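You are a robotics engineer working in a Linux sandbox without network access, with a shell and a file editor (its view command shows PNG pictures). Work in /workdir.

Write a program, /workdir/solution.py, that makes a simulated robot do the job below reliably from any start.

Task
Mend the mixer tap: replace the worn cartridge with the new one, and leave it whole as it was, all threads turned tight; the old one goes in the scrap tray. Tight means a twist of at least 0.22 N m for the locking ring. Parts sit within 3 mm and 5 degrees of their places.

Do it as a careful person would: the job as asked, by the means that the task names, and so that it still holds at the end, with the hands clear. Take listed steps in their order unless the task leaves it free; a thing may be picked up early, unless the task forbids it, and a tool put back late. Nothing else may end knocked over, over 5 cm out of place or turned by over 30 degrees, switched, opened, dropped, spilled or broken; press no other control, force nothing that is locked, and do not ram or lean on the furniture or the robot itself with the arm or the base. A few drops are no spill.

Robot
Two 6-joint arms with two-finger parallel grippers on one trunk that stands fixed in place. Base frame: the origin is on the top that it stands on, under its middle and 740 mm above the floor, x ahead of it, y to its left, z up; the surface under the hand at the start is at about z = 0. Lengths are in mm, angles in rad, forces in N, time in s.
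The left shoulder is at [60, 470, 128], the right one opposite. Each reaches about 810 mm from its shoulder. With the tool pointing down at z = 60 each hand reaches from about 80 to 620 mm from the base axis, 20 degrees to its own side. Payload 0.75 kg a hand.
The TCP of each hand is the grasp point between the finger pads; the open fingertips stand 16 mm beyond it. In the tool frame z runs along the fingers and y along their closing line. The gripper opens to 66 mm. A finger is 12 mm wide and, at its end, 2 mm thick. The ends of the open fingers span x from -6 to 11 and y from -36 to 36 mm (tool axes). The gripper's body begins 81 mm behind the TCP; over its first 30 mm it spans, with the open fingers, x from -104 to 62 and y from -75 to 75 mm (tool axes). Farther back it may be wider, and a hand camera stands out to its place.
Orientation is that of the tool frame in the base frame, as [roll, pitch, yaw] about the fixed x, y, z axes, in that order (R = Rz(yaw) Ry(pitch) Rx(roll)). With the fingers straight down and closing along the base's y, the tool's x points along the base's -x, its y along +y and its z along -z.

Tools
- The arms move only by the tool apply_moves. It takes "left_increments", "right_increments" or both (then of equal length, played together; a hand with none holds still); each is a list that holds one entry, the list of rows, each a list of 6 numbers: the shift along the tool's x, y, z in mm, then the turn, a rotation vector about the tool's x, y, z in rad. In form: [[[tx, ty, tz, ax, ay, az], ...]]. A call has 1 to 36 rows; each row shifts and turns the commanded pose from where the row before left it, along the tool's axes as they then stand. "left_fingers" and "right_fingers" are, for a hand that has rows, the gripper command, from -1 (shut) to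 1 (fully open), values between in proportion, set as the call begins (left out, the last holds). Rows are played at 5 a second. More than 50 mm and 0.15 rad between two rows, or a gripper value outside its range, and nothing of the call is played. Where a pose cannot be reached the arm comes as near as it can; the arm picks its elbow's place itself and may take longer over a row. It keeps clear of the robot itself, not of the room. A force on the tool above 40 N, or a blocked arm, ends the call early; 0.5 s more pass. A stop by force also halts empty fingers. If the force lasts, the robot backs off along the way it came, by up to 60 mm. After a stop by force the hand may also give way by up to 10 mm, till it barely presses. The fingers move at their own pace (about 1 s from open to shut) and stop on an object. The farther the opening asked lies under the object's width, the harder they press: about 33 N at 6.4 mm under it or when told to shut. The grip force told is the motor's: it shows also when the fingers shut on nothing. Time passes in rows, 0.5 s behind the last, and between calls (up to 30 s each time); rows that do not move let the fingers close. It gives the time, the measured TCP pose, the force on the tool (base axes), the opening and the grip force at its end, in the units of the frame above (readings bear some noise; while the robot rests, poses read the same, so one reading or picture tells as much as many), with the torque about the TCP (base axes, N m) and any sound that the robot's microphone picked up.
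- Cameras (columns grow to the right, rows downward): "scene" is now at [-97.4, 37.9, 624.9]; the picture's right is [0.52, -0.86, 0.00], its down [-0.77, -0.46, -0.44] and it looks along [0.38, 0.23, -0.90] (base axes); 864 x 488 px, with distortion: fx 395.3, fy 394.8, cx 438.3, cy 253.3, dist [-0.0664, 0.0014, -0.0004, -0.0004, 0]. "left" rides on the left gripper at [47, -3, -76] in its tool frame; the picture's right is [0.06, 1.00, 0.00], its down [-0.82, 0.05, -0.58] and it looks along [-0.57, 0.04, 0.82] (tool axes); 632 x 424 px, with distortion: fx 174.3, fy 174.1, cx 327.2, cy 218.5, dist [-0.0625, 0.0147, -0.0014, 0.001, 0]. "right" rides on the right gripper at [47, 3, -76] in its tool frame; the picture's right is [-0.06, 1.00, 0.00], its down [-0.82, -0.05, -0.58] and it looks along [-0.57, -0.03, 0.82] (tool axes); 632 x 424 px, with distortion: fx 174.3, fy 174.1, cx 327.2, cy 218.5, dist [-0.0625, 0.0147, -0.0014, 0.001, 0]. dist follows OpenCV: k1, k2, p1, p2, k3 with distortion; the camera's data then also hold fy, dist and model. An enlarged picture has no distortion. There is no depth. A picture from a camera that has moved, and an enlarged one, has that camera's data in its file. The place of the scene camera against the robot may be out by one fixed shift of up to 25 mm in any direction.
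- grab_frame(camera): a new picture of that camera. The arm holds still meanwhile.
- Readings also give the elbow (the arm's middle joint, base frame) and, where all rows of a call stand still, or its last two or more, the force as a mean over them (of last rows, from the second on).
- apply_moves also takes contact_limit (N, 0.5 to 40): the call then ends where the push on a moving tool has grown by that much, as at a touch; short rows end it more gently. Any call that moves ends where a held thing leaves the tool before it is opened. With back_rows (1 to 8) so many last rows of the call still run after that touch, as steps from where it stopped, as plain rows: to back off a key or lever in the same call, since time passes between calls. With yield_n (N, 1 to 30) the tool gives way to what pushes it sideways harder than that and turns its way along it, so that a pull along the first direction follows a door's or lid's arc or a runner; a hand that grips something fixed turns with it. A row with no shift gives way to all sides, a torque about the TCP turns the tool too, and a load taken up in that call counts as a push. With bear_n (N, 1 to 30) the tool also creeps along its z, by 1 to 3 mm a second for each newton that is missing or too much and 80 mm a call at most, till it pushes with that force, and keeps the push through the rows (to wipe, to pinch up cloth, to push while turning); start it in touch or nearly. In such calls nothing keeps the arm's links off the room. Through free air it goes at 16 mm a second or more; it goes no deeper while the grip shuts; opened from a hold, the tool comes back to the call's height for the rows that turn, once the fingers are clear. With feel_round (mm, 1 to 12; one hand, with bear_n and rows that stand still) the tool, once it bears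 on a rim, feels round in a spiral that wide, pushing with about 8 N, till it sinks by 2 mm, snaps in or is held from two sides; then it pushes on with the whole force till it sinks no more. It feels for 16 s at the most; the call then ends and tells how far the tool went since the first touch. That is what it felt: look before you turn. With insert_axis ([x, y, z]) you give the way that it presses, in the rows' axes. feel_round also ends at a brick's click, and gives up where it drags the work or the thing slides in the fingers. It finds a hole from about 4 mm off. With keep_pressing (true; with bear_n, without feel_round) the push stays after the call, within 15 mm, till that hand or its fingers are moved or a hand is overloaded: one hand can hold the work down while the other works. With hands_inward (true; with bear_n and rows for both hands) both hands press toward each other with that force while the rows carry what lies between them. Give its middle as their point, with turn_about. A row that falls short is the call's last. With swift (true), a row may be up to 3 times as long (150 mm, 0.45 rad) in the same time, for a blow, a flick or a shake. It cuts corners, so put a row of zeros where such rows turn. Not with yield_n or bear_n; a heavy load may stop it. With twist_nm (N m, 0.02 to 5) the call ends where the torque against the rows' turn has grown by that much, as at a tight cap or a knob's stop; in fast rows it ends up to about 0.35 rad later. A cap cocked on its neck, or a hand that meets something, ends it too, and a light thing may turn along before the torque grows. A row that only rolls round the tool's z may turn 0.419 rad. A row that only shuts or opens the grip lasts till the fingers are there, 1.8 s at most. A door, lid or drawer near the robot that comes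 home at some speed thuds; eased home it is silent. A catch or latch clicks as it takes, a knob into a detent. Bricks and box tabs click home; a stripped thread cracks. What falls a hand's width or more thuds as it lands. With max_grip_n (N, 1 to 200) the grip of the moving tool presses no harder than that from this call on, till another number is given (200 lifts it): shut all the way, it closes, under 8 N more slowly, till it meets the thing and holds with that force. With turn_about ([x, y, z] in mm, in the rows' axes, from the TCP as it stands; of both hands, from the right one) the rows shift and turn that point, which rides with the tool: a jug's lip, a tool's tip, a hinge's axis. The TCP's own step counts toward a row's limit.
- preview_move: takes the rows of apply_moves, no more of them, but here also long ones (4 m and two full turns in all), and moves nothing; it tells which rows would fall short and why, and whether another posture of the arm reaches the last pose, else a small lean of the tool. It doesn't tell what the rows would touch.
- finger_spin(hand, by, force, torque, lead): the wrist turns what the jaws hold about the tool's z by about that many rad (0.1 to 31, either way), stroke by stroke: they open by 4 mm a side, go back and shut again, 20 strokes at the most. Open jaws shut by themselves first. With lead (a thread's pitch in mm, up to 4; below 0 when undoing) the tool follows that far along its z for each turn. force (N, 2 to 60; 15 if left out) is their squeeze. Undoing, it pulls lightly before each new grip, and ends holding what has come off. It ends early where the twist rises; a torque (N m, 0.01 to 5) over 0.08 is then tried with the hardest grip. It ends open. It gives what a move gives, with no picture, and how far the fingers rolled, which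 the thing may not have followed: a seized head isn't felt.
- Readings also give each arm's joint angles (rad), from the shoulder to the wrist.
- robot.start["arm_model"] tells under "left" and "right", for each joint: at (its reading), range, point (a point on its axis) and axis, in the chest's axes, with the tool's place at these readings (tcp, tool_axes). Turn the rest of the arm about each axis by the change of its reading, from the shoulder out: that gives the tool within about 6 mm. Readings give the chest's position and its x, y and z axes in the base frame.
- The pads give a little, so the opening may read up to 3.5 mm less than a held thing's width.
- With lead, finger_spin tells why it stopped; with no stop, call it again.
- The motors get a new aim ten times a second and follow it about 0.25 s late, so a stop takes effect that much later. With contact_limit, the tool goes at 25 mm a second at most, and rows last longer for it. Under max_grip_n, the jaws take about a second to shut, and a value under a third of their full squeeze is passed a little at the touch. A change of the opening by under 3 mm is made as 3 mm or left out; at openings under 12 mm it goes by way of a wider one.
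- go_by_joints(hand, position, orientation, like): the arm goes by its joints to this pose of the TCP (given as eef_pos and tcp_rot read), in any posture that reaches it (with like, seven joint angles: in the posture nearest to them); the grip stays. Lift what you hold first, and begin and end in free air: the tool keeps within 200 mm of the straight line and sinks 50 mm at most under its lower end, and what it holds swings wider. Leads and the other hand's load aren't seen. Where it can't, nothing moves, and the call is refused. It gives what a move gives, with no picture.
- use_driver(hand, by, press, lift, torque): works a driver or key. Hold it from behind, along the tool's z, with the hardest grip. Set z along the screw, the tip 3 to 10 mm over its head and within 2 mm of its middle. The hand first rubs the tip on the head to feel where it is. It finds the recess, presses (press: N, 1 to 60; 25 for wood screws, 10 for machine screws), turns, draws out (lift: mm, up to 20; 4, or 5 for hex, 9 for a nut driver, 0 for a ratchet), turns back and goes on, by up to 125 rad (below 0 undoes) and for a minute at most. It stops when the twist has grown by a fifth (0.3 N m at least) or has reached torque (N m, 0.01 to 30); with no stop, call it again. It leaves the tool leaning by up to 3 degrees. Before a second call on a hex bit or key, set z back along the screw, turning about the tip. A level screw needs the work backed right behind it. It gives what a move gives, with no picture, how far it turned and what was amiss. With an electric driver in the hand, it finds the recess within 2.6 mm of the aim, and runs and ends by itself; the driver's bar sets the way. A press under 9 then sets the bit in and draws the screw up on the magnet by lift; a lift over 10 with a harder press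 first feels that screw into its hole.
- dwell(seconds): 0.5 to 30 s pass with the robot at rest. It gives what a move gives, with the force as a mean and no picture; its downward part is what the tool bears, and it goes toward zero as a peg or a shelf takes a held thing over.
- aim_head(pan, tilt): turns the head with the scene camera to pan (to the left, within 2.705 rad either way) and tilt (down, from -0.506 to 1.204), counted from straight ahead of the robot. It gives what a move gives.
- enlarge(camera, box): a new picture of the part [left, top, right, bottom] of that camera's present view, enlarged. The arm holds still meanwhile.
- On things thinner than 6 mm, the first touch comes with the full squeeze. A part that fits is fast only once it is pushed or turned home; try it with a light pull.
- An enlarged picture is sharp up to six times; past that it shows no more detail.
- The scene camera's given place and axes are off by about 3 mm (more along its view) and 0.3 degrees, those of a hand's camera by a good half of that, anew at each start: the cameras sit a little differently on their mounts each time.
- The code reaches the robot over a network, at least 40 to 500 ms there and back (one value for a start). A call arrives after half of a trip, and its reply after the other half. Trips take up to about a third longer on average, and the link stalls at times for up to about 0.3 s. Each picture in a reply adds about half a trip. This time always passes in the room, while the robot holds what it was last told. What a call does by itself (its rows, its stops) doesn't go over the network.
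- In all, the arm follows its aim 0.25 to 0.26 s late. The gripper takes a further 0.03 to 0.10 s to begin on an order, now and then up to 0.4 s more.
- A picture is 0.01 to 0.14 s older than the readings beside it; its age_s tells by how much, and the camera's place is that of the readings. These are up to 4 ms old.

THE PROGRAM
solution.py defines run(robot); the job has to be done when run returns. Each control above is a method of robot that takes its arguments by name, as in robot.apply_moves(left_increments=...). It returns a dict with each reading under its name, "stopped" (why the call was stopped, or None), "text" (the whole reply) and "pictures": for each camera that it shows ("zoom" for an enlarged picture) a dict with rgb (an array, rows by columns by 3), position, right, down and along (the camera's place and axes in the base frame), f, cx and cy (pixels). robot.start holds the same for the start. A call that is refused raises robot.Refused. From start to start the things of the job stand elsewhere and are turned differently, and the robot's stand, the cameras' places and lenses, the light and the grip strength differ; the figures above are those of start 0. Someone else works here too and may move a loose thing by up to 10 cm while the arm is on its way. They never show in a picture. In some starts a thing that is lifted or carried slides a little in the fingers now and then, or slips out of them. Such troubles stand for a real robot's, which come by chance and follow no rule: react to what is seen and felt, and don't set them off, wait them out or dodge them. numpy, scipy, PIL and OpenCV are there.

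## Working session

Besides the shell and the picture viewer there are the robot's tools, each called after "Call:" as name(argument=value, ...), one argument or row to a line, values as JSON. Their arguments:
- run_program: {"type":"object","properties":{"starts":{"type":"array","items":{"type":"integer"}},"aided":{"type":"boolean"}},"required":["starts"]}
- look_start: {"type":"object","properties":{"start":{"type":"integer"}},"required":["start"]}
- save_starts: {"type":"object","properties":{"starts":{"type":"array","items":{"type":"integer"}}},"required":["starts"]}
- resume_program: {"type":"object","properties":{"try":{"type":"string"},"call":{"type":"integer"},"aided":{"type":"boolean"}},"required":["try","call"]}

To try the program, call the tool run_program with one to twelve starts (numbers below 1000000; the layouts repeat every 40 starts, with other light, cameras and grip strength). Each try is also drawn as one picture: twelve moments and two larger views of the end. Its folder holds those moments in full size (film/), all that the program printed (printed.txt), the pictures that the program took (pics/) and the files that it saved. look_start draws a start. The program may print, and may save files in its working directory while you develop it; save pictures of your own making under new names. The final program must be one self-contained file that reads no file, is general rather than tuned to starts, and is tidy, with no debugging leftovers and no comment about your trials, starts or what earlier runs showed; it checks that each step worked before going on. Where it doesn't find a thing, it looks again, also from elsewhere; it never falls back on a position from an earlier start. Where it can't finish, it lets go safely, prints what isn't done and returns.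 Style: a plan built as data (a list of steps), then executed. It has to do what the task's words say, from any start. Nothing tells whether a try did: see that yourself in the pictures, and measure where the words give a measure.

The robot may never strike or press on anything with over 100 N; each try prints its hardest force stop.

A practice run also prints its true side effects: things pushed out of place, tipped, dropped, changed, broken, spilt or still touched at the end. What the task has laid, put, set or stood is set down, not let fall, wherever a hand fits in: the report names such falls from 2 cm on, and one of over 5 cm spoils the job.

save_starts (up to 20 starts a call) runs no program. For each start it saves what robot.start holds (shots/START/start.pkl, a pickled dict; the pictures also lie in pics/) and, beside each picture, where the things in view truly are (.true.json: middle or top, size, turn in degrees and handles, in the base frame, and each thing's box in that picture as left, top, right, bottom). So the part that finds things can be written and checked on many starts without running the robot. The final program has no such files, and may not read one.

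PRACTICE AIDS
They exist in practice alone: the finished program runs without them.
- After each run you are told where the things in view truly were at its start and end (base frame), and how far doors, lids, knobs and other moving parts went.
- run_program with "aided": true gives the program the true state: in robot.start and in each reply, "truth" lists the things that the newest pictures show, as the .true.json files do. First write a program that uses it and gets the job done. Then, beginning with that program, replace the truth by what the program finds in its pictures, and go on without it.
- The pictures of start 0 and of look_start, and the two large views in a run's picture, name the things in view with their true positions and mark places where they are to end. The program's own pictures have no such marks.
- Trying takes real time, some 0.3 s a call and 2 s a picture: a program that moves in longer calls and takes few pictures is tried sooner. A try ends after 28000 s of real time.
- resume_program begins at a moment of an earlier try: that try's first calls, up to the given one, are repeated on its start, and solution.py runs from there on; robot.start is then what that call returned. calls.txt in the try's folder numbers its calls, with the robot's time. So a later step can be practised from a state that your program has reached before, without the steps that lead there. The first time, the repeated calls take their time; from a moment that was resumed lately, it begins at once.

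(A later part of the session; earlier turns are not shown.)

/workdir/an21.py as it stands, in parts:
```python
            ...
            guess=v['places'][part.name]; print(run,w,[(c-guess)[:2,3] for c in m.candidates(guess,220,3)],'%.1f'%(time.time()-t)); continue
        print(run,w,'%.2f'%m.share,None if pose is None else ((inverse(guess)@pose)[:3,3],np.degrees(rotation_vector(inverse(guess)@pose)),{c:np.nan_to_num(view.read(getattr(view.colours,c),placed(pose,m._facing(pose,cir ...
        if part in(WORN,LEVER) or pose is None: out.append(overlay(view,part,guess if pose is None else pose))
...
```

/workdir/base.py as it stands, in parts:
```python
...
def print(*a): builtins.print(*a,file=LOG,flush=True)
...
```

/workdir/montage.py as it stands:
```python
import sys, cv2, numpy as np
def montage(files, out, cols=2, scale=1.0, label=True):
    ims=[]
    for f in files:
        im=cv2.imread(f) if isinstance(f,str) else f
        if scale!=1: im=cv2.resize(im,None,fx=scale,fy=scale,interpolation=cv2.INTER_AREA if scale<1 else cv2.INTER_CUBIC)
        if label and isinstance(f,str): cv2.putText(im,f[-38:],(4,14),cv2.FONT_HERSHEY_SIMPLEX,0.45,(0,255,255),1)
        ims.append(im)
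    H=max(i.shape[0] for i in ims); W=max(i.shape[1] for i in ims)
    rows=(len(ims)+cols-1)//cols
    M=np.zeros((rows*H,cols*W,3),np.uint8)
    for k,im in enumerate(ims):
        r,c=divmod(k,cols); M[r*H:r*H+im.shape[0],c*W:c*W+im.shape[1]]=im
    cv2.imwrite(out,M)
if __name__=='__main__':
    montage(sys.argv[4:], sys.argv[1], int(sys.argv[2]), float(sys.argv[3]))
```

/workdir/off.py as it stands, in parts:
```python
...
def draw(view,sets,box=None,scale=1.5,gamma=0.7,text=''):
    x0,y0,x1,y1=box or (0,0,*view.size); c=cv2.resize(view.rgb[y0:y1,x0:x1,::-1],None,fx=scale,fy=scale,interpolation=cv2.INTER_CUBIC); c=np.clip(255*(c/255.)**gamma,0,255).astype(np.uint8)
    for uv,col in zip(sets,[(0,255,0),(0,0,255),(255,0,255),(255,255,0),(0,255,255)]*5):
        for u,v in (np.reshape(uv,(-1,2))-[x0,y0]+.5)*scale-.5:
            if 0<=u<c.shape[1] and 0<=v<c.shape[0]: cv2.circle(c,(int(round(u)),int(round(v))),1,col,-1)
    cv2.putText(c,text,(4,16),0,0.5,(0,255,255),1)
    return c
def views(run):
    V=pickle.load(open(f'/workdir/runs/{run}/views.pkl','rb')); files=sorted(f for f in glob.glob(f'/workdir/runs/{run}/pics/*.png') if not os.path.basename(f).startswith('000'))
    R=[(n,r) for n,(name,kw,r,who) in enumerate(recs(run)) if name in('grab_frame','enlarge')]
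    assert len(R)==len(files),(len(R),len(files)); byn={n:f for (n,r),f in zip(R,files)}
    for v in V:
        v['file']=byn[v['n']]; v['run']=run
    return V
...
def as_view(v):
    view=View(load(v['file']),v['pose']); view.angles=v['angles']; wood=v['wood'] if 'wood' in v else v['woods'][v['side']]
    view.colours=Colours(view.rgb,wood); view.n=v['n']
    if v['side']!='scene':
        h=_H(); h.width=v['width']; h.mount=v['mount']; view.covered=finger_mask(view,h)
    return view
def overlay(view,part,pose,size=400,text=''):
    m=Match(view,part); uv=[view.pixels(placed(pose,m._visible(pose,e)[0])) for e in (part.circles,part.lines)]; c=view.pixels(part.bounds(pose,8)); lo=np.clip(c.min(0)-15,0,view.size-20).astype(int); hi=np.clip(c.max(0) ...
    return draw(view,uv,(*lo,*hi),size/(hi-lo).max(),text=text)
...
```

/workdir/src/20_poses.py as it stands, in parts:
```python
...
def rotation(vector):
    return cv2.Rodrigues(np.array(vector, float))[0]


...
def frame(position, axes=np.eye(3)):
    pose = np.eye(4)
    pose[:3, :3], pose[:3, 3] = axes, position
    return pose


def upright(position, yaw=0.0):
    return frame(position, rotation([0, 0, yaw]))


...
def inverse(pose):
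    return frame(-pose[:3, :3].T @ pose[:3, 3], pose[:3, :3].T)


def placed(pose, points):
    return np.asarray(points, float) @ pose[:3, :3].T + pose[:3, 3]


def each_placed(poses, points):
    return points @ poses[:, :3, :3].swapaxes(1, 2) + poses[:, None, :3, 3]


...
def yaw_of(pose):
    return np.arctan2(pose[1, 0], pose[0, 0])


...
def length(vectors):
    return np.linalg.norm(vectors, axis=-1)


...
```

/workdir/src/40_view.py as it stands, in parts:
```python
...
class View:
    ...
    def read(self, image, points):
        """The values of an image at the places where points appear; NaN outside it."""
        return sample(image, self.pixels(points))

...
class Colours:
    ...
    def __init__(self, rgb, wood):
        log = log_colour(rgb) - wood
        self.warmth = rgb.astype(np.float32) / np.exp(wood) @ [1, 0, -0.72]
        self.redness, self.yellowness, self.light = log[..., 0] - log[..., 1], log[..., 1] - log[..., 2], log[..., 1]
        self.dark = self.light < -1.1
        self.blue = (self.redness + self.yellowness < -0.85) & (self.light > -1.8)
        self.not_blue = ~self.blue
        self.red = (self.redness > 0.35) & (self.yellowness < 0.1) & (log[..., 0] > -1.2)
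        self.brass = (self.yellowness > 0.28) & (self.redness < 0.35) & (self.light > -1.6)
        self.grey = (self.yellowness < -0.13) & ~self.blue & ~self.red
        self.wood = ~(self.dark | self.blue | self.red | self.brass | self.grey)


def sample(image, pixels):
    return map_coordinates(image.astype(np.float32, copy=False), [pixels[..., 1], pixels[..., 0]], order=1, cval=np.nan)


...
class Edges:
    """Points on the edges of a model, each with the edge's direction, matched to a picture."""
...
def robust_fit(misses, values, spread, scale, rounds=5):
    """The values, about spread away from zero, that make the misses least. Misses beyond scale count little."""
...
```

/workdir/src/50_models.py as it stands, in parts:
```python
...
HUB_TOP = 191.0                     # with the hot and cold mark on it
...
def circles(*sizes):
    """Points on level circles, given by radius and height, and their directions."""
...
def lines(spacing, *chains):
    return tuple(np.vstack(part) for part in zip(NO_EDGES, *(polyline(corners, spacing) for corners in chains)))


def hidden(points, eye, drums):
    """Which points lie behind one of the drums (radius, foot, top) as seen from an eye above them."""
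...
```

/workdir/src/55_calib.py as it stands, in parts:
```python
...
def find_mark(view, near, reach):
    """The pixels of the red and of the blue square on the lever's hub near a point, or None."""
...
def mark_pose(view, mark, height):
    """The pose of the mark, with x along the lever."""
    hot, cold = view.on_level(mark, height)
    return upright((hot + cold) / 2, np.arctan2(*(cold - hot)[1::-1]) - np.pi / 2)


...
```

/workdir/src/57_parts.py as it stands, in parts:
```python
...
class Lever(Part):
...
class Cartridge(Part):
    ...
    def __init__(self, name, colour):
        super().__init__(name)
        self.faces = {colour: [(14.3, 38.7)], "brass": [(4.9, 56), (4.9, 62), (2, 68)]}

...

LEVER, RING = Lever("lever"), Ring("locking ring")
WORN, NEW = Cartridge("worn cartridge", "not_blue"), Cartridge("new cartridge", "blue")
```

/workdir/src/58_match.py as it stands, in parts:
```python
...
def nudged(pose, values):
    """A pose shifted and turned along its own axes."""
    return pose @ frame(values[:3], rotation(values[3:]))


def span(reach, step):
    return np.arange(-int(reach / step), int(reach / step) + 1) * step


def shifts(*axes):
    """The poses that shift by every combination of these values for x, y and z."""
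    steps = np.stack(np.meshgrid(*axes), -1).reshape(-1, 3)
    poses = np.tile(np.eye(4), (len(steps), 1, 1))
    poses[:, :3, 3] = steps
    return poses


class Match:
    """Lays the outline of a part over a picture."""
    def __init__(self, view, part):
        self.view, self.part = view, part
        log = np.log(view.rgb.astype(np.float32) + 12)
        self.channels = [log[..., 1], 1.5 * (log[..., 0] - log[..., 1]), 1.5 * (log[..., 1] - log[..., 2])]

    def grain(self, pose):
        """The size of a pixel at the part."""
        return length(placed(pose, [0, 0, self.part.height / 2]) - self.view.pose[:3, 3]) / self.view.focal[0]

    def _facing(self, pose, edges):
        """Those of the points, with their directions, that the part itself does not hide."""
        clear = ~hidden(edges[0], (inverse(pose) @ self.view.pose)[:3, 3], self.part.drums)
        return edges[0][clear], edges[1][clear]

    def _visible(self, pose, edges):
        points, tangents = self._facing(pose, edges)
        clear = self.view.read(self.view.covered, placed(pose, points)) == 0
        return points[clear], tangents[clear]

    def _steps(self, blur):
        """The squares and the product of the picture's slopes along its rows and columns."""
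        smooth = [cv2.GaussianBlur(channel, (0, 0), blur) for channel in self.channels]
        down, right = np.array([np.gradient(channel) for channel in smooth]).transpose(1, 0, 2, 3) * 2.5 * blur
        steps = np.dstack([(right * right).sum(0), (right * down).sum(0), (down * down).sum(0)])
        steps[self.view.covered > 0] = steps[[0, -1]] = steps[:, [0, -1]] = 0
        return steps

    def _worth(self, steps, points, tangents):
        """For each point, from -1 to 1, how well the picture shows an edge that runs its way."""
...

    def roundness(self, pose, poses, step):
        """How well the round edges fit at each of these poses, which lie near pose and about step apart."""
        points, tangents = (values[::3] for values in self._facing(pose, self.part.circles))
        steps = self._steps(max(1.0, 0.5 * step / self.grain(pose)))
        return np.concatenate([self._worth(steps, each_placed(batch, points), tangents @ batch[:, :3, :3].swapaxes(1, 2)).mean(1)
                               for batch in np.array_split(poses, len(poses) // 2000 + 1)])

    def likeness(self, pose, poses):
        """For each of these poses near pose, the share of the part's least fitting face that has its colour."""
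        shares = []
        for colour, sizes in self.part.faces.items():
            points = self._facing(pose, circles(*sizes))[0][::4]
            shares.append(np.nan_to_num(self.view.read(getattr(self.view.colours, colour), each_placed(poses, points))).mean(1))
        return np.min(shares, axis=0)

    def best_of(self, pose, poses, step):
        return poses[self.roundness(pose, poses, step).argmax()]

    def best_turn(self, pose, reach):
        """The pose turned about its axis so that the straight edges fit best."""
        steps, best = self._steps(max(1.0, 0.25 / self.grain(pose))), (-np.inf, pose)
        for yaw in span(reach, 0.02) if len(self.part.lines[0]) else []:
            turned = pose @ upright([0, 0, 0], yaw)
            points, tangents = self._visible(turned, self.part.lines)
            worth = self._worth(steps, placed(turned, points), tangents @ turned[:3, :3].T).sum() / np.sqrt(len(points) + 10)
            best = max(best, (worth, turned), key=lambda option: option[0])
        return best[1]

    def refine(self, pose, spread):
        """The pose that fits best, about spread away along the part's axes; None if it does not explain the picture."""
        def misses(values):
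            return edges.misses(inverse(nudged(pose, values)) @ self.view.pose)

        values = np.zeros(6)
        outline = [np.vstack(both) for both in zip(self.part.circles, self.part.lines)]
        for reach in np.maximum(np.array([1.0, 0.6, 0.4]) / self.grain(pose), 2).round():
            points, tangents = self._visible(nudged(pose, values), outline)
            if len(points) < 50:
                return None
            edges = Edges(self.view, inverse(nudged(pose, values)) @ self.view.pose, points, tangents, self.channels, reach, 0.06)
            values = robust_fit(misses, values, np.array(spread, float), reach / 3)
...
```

View /workdir/v/a.png

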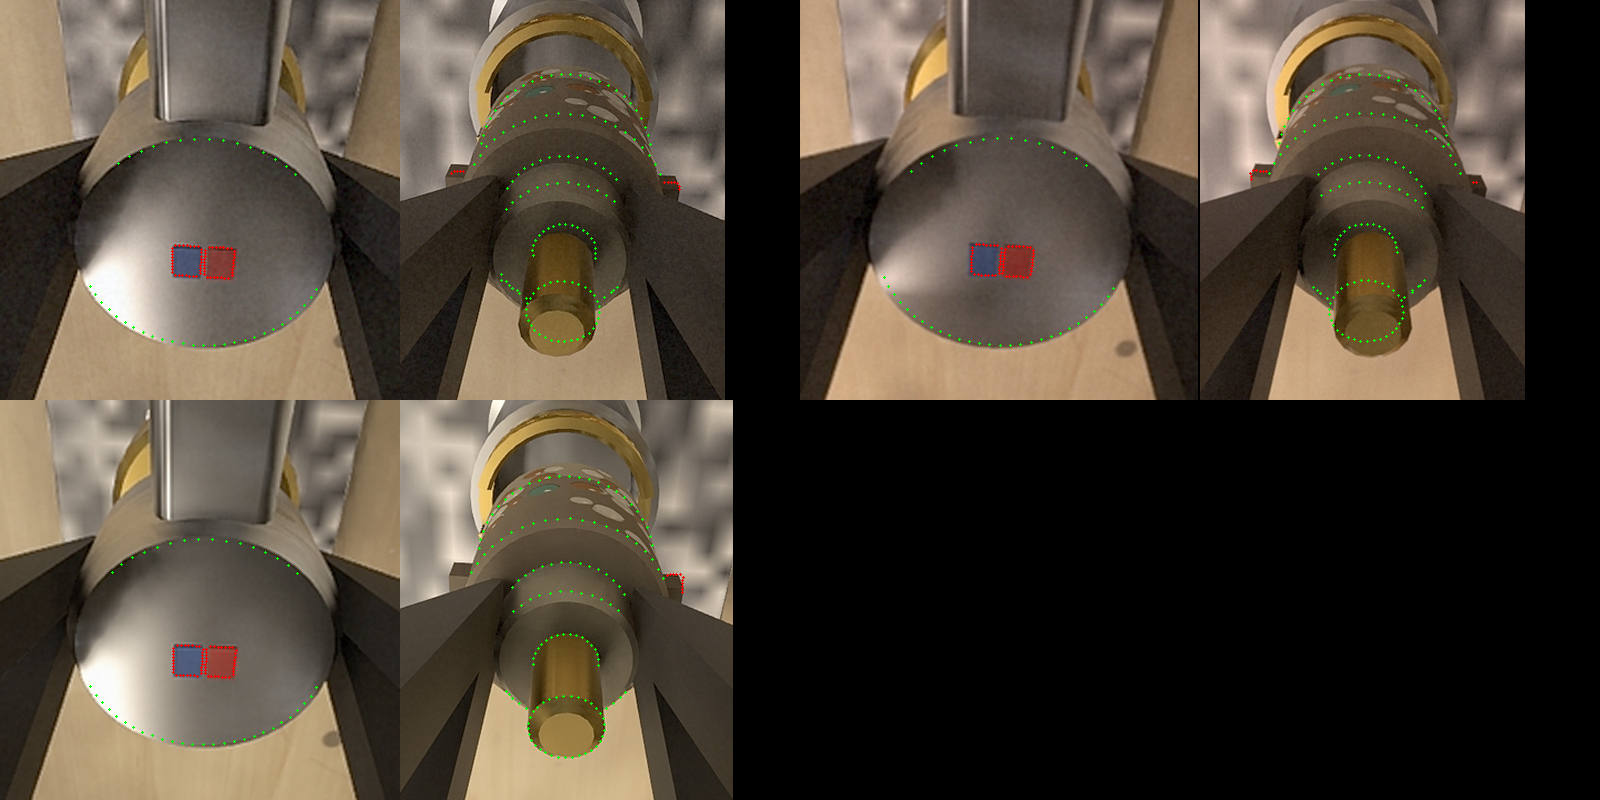

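```bash
cd /workdir && cat > an22.py <<'E'
from off import *
out=[]
for run,ks in (('016_start2',(9,14,16,8,11)),('016_start4',(10,16,17,22,12)),('016_start10',(9,14,15,8,11))):
    V=views(run)
    for k in ks:
        view=as_view(V[k]); c=view.colours; im=draw(view,[],scale=1,gamma=0.6)
        f=np.dstack([c.blue*255,np.clip(c.yellowness*400,0,255),np.clip(c.redness*400,0,255)]).astype(np.uint8); f[c.light<-1.6]=(90,0,90)
        out.append(cv2.resize(np.vstack([im[:,130:500],f[:,130:500]]),None,fx=.7,fy=.7))
montage(out,'v/a.png',8)
E
python3 an22.py
```

```text
(no output)
```

View /workdir/v/a.png

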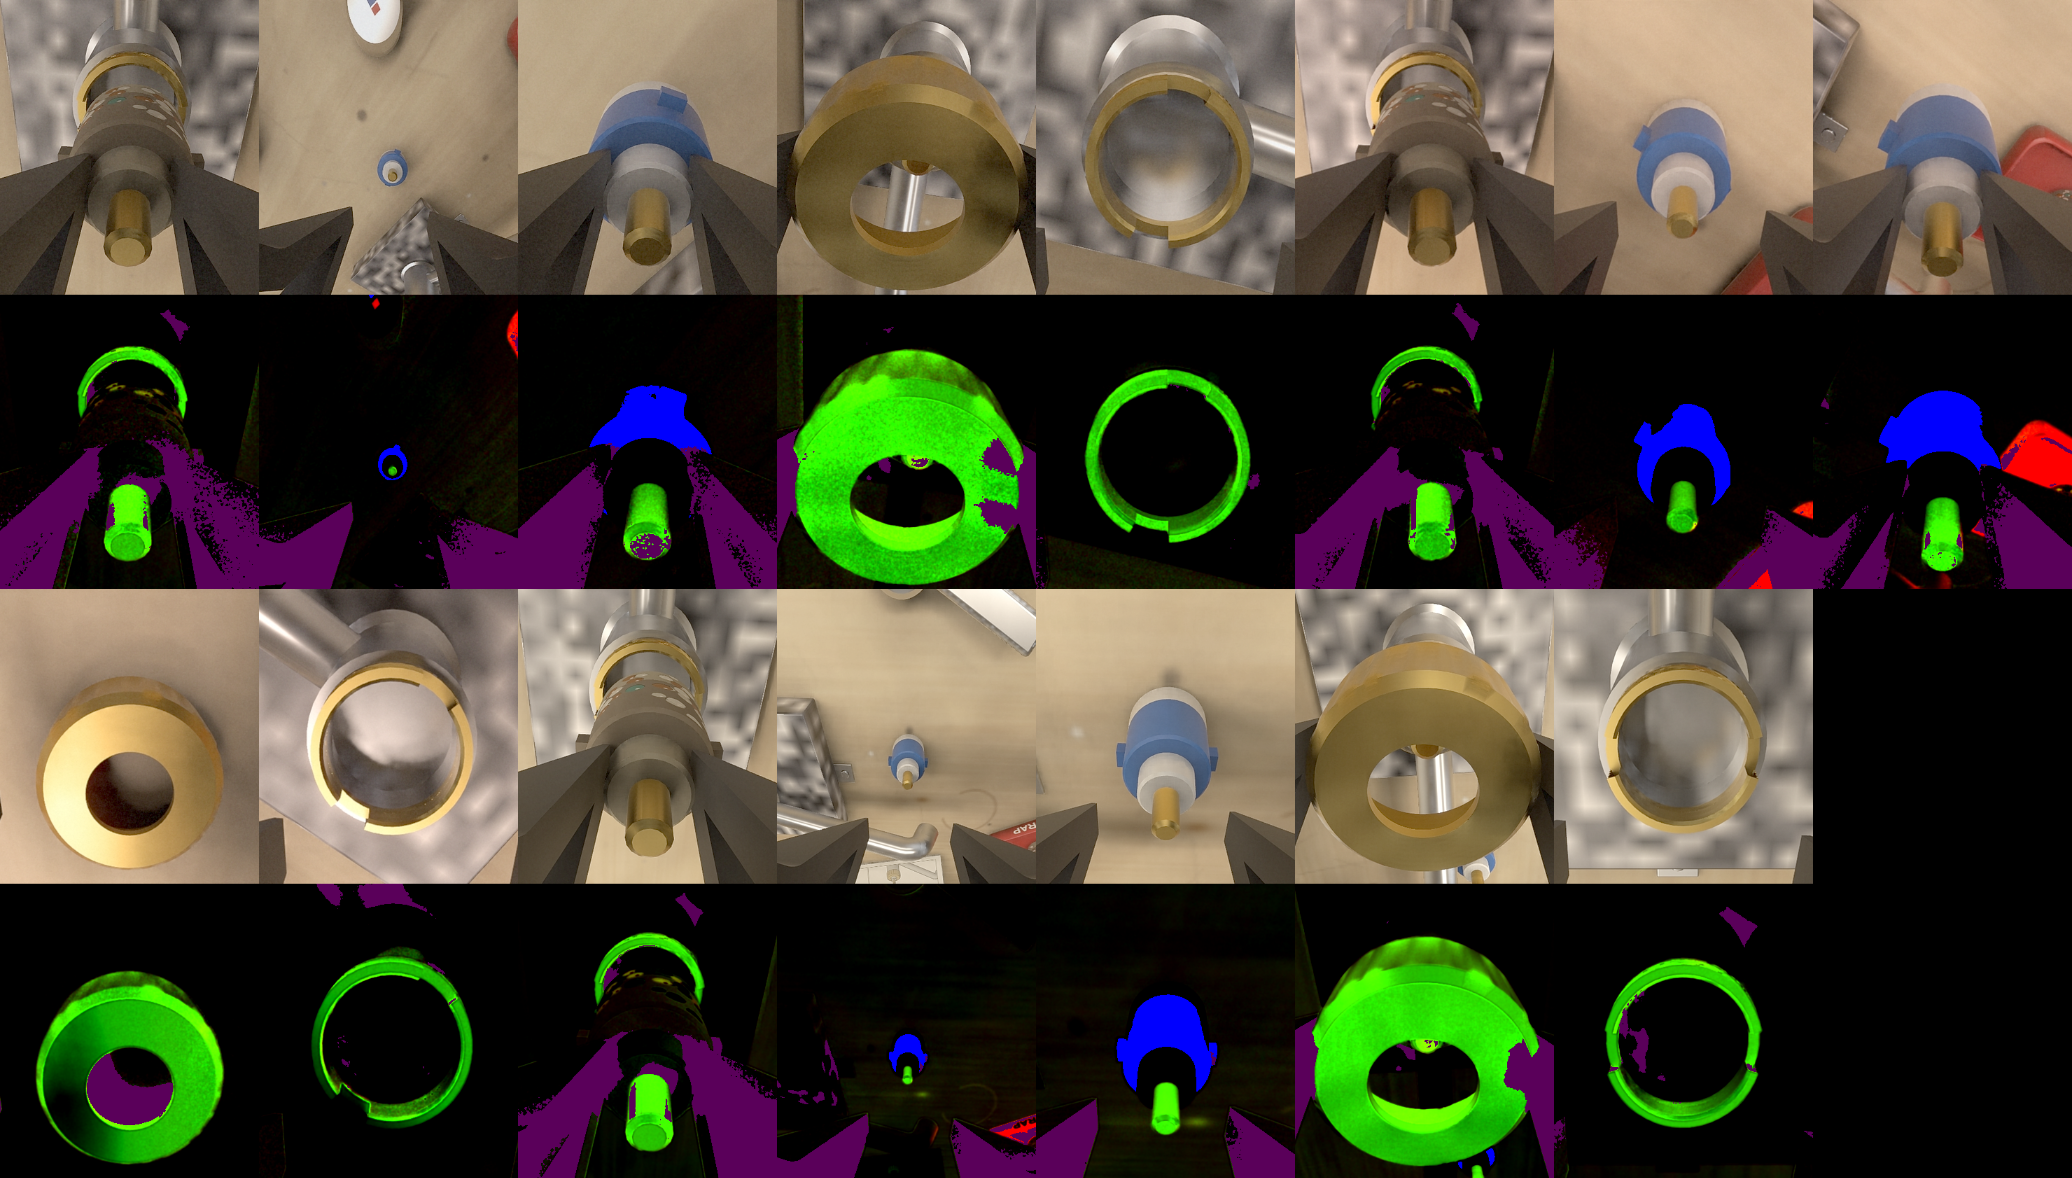

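```bash
cd /workdir && cat > ed.py <<'E'
def edit(path, *pairs):
    s=open(path).read()
    for a,b in pairs:
        assert s.count(a)==1,(path,a,s.count(a)); s=s.replace(a,b)
    open(path,'w').write(s)
E
python3 - <<'E'
from ed import edit
edit('src/40_view.py',("(self.redness < 0.35) & (self.light > -1.6)","(self.redness < 0.4) & (self.light > -2.4)"))
edit('src/57_parts.py',('"brass": [(4.9, 56), (4.9, 62), (2, 68)]','"brass": [(3.5, 54), (3.5, 61), (3.5, 67)]'))
s=open('src/58_match.py').read()
a=s.index('    def roundness(')
s=s[:a]+'''    def roundness(self, pose, poses, step):
        """How well the round edges fit at each of these poses, which lie near pose and about step apart."""
        points, tangents = (values[::3] for values in self._facing(pose, self.part.circles))
        steps = self._steps(max(1.0, 0.5 * step / self.grain(pose)))
        return np.concatenate([self._worth(steps, each_placed(batch, points), tangents @ batch[:, :3, :3].swapaxes(1, 2)).mean(1)
                               for batch in np.array_split(poses, len(poses) // 2000 + 1)])

    def likeness(self, pose, poses):
        """For each of these poses near pose, the share of the part's least fitting face that has its colour."""
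        eye, shares = (inverse(pose) @ self.view.pose)[:3, 3], []
        for colour, sizes in self.part.faces.items():
            points = circles(*sizes)[0][::4]
            points = points[~hidden(points, eye, [drum for drum in self.part.drums if drum[1] > sizes[0][1] - 2])]
            pixels = self.view.pixels(each_placed(poses, points))
            open_to_view = sample(self.view.covered, pixels) == 0
            right = open_to_view & (sample(getattr(self.view.colours, colour), pixels) > 0.5)
            shares.append(right.sum(1) / np.maximum(open_to_view.sum(1), 0.3 * len(points)))
        return np.min(shares, axis=0)

    def best_of(self, pose, poses, step):
        scores = self.roundness(pose, poses, step) + 0.4 * self.likeness(pose, poses)
        if self.mark is not None:
            off = length(self.view.pixels(each_placed(poses, MARK))[:, 0] - self.mark.mean(0))
            scores -= 0.2 * off * self.grain(pose) / step
        return poses[scores.argmax()]

    def best_turn(self, pose, reach, doubt=0.0):
        """The pose turned about its axis so that the straight edges fit best."""
        if self.mark is not None:
            seen = mark_pose(self.view, self.mark, placed(pose, MARK)[0, 2])
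            return pose @ upright([0, 0, 0], yaw_of(seen) - yaw_of(pose))
        steps, best = self._steps(max(1.0, 0.25 / self.grain(pose))), (-np.inf, pose)
        for yaw in span(reach, 0.02) if len(self.part.lines[0]) else []:
            turned = pose @ upright([0, 0, 0], yaw)
            points, tangents = self._visible(turned, self.part.lines)
            worth = self._worth(steps, placed(turned, points), tangents @ turned[:3, :3].T).sum() / np.sqrt(len(points) + 10)
            best = max(best, (worth - doubt * abs(yaw), turned), key=lambda option: option[0])
        return best[1]

    def refine(self, pose, spread):
        """The pose that fits best, about spread away along the part's axes, and the share of the outline that it explains."""
        def misses(values):
            return edges.misses(inverse(nudged(pose, values)) @ self.view.pose)

        values = np.zeros(6)
        outline = [np.vstack(both) for both in zip(self.part.circles, self.part.lines)]
        for reach in np.maximum(np.array([1.0, 0.6, 0.4]) / self.grain(pose), 2).round():
            points, tangents = self._visible(nudged(pose, values), outline)
            if len(points) < 50:
                return pose, 0.0
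            edges = Edges(self.view, inverse(nudged(pose, values)) @ self.view.pose, points, tangents, self.channels, reach, 0.06)
            values = robust_fit(misses, values, np.array(spread, float), reach / 3)
        return nudged(pose, values), np.sum(np.abs(misses(values)) < max(1.0, 0.25 / self.grain(pose))) / len(points)

    def accepted(self, fits):
        """The best of these fits, if it explains the picture well enough."""
        pose, self.share = max(fits, key=lambda fit: fit[1])
        return pose if self.share > 0.58 and self.likeness(pose, pose[None])[0] > 0.4 else None

    def candidates(self, near, reach, count):
        """The places within reach of a pose that look most like the part standing there."""
        step = max(2.5, 2 * self.grain(near))
        poses = shifts(span(reach, step), span(reach, step), [0]) @ near
        scores = self.likeness(near, poses) + 1.5 * self.roundness(near, poses, step)
        for _ in range(count):
            best = poses[scores.argmax()]
            scores[length(poses[:, :3, 3] - best[:3, 3]) < 25] = -np.inf
            yield best

    def standing(self, pose, reach, rise, lean=0.01):
        """The part's pose if it stands upright within reach of this one and within rise of its height; else None."""
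        if self.part is LEVER:
            top = placed(pose, MARK)[0]
            self.mark = find_mark(self.view, top, reach + rise + 15)
            if self.mark is None:
                return None
            pose, reach = frame(mark_pose(self.view, self.mark, top[2])[:3, 3] - top) @ pose, 1
        ray = placed(pose, [0, 0, self.part.height * 0.7]) - self.view.pose[:3, 3]
        for step, aside, up in ((1.5, reach, rise), (0.5, 1.5, 3)):
            poses = shifts(span(aside, step), span(aside, step), span(up, 2 * step))
            poses[:, :2, 3] += poses[:, 2:3, 3] * ray[:2] / ray[2]
            pose = self.best_of(pose, poses @ pose, step)
        return self.accepted([self.refine(self.best_turn(pose, np.pi / 2), [3, 3, 3, lean, lean, 0.1])])

    def in_fingers(self, tool, held):
        """The part's pose if the fingers hold it about like this; it may have slid and swung between them."""
        pads, poses = tool @ frame([0, 0, 8]), [tool @ held]
        if self.part is LEVER:
            self.mark = find_mark(self.view, placed(poses[0], MARK)[0], 25)
        for step, slide, aside, swing in ((1.5, 12, 1.5, 0.36), (0.5, 1.5, 1, 0.06)):
            swings = [frame([0, 0, 0], rotation([0, angle, 0])) for angle in span(swing, 0.04 * step)]
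            moves = shifts(span(slide, step), span(aside, step), span(slide, step))[:, None] @ np.array(swings)
            poses.append(self.best_of(poses[-1], pads @ moves.reshape(-1, 4, 4) @ inverse(pads) @ poses[-1], step))
        return self.accepted([self.refine(self.best_turn(pose, 0.3, 5), [3, 3, 3, 0.03, 0.03, 0.05]) for pose in poses[::2]])


'''
s=s.replace("        self.view, self.part = view, part\n","        self.view, self.part = view, part\n        self.mark = None            # the pixels of the lever's hot and cold mark\n")
open('src/58_match.py','w').write(s)
edit('src/57_parts.py',('LEVER, RING = Lever','MARK = np.array([[0, 0, HUB_TOP - Lever.seat]])\nLEVER, RING = Lever'))
s=open('an21.py').read()
s=s.replace("{c:np.nan_to_num(view.read(getattr(view.colours,c),placed(pose,m._facing(pose,circles(*z))[0]))).mean().round(2) for c,z in part.faces.items()}","m.likeness(pose,pose[None])")
open('an21.py','w').write(s)
E
python3 an21.py | sed 's/array//g'
```

```text
016_start2 remove_lever/in_hand 0.96 (([ 0.43, -0.07,  1.33]), ([ 0.25,  0.55, -0.17]), ([1.])) 0.7
016_start2 remove_ring/in_hand 0.92 (([ 1.39, -0.06,  3.49]), ([ 0.24, -0.94, -0.01]), ([0.76])) 1.0
016_start2 scrap_worn/in_hand 0.52 None 0.6
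016_start2 fit_new/pick/sight [([2.81, 0.  ]), ([-219.4 , -106.89]), ([  87.2 , -106.89])] 0.7
016_start2 fit_new/pick/sight 0.88 (([-1.86, -1.1 ,  2.23]), ([-0.04, -0.03,  0.49]), ([0.75])) 0.2
016_start2 fit_new/pick/sight 0.96 (([-2.73, -0.53,  2.54]), ([-0.08,  0.05,  0.34]), ([0.79])) 0.2
016_start2 fit_new/in_hand 0.90 (([ 0.26, -0.05,  2.73]), ([-0.09,  0.07,  0.15]), ([0.96])) 1.0
016_start2 fit_new/bring_over/in_hand 0.90 (([-1.07, -1.01,  0.79]), ([-0.32,  0.33,  0.17]), ([1.])) 1.3
016_start2 fit_ring/pick/sight [([ 0.  , -3.16]), ([ 3.16, 22.09]), ([-18.93, -34.71])] 2.1
016_start2 fit_ring/pick/sight 0.73 (([ 0.7 , -2.02,  1.23]), ([-0.12,  0.06, -0.  ]), ([0.94])) 0.2
016_start2 fit_ring/pick/sight 0.87 (([ 0.52, -0.66,  3.32]), ([-0.37,  0.17, -0.11]), ([0.92])) 0.3
016_start2 fit_ring/in_hand 0.82 (([ 0.17, -0.06,  3.38]), ([-0.13,  0.3 ,  0.01]), ([0.74])) 1.7
016_start2 fit_ring/bring_over/in_hand 0.81 (([-0.41,  0.95,  3.51]), ([-0.1 ,  0.34, -0.01]), ([0.71])) 1.5
016_start4 remove_lever/in_hand 0.91 (([0.67, 0.5 , 1.83]), ([ 0.2 ,  1.04, -0.08]), ([0.96])) 0.6
016_start4 remove_ring/in_hand 0.85 (([ 1.22, -0.06,  4.82]), ([ 0.33, -0.86, -0.01]), ([0.69])) 1.6
016_start4 scrap_worn/in_hand 0.49 None 1.1
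016_start4 fit_new/pick/sight [([0., 0.]), ([-142.09,  107.99]), ([ 190.4 , -218.82])] 1.4
016_start4 fit_new/pick/sight 0.90 (([ 0.33, -0.36,  2.98]), ([-0.12, -0.03, -1.12]), ([0.58])) 0.5
016_start4 fit_new/pick/sight 0.92 (([ 0.09, -0.26,  4.05]), ([ 0.02,  0.14, -0.53]), ([0.89])) 0.6
016_start4 fit_new/in_hand 0.82 (([-0.59, -0.89,  4.93]), ([-0.46,  0.01,  0.45]), ([1.])) 1.0
016_start4 fit_new/bring_over/in_hand 0.92 (([ 0.1 , -0.44,  4.03]), ([-0.31, -0.14,  0.59]), ([1.])) 0.9
016_start4 fit_ring/pick/sight [([0., 0.]), ([208.5 ,  -9.34]), ([149.37, -31.12])] 1.9
016_start4 fit_ring/pick/sight 0.93 (([0.2 , 0.17, 1.56]), ([ 0.03, -0.1 , -0.  ]), ([0.62])) 0.3
016_start4 fit_ring/pick/sight 0.88 (([-0.61, -0.79,  3.21]), ([-0.47,  0.  , -0.05]), ([0.72])) 0.3
016_start4 fit_ring/in_hand 0.95 (([-0.26, -1.13,  4.21]), ([-0.43, -0.13,  0.01]), ([0.65])) 1.5
016_start4 fit_ring/bring_over/in_hand 0.85 (([-0.46, -0.94,  3.68]), ([-0.45,  0.13,  0.  ]), ([0.67])) 1.2
016_start10 remove_lever/in_hand 0.91 (([0.69, 0.11, 1.57]), ([0.34, 0.62, 0.61]), ([1.])) 0.2
016_start10 remove_ring/in_hand 0.91 (([1.13, 0.14, 1.37]), ([ 0.01, -0.9 , -0.02]), ([0.74])) 0.8
016_start10 scrap_worn/in_hand 0.84 (([0.31, 0.36, 4.23]), ([ 0.01, -0.36,  0.34]), ([1.])) 0.5
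016_start10 fit_new/pick/sight [([0., 0.]), ([ 78.29, 170.56]), ([114.64, 204.12])] 0.6
016_start10 fit_new/pick/sight 0.90 (([ 1.67, -0.68,  2.58]), ([-0.01,  0.23,  1.01]), ([1.])) 0.2
016_start10 fit_new/pick/sight 0.92 (([ 1.02, -0.51,  2.61]), ([-0.05, -0.09,  1.04]), ([1.])) 0.2
```

```bash
cd /workdir && cat > an22.py <<'E'
from off import *
out=[]
for run,k in (('016_start2',9),('016_start4',10),('016_start10',9)):
    v=views(run)[k]; view=as_view(v); m=Match(view,WORN); F=[]
    m.accepted=lambda fits:F.extend(fits)
    m.in_fingers(v['tool'],v['extra'])
    for p,s in F: print(s,(inverse(v['tool']@v['extra'])@p)[:3,3]); out.append(overlay(view,WORN,p,600,'%.2f'%s))
montage(out,'v/a.png',4)
E
python3 an22.py
```

```text
0.4489795918367347 [ 0.17 -0.02 -0.76]
0.5248618784530387 [11.92  0.39 -7.84]
0.40939597315436244 [-0.39 -0.05 -0.65]
0.48507462686567165 [-1.36 -0.7   0.37]
0.33974358974358976 [0.39 0.24 1.95]
0.8445945945945946 [0.31 0.36 4.23]
```

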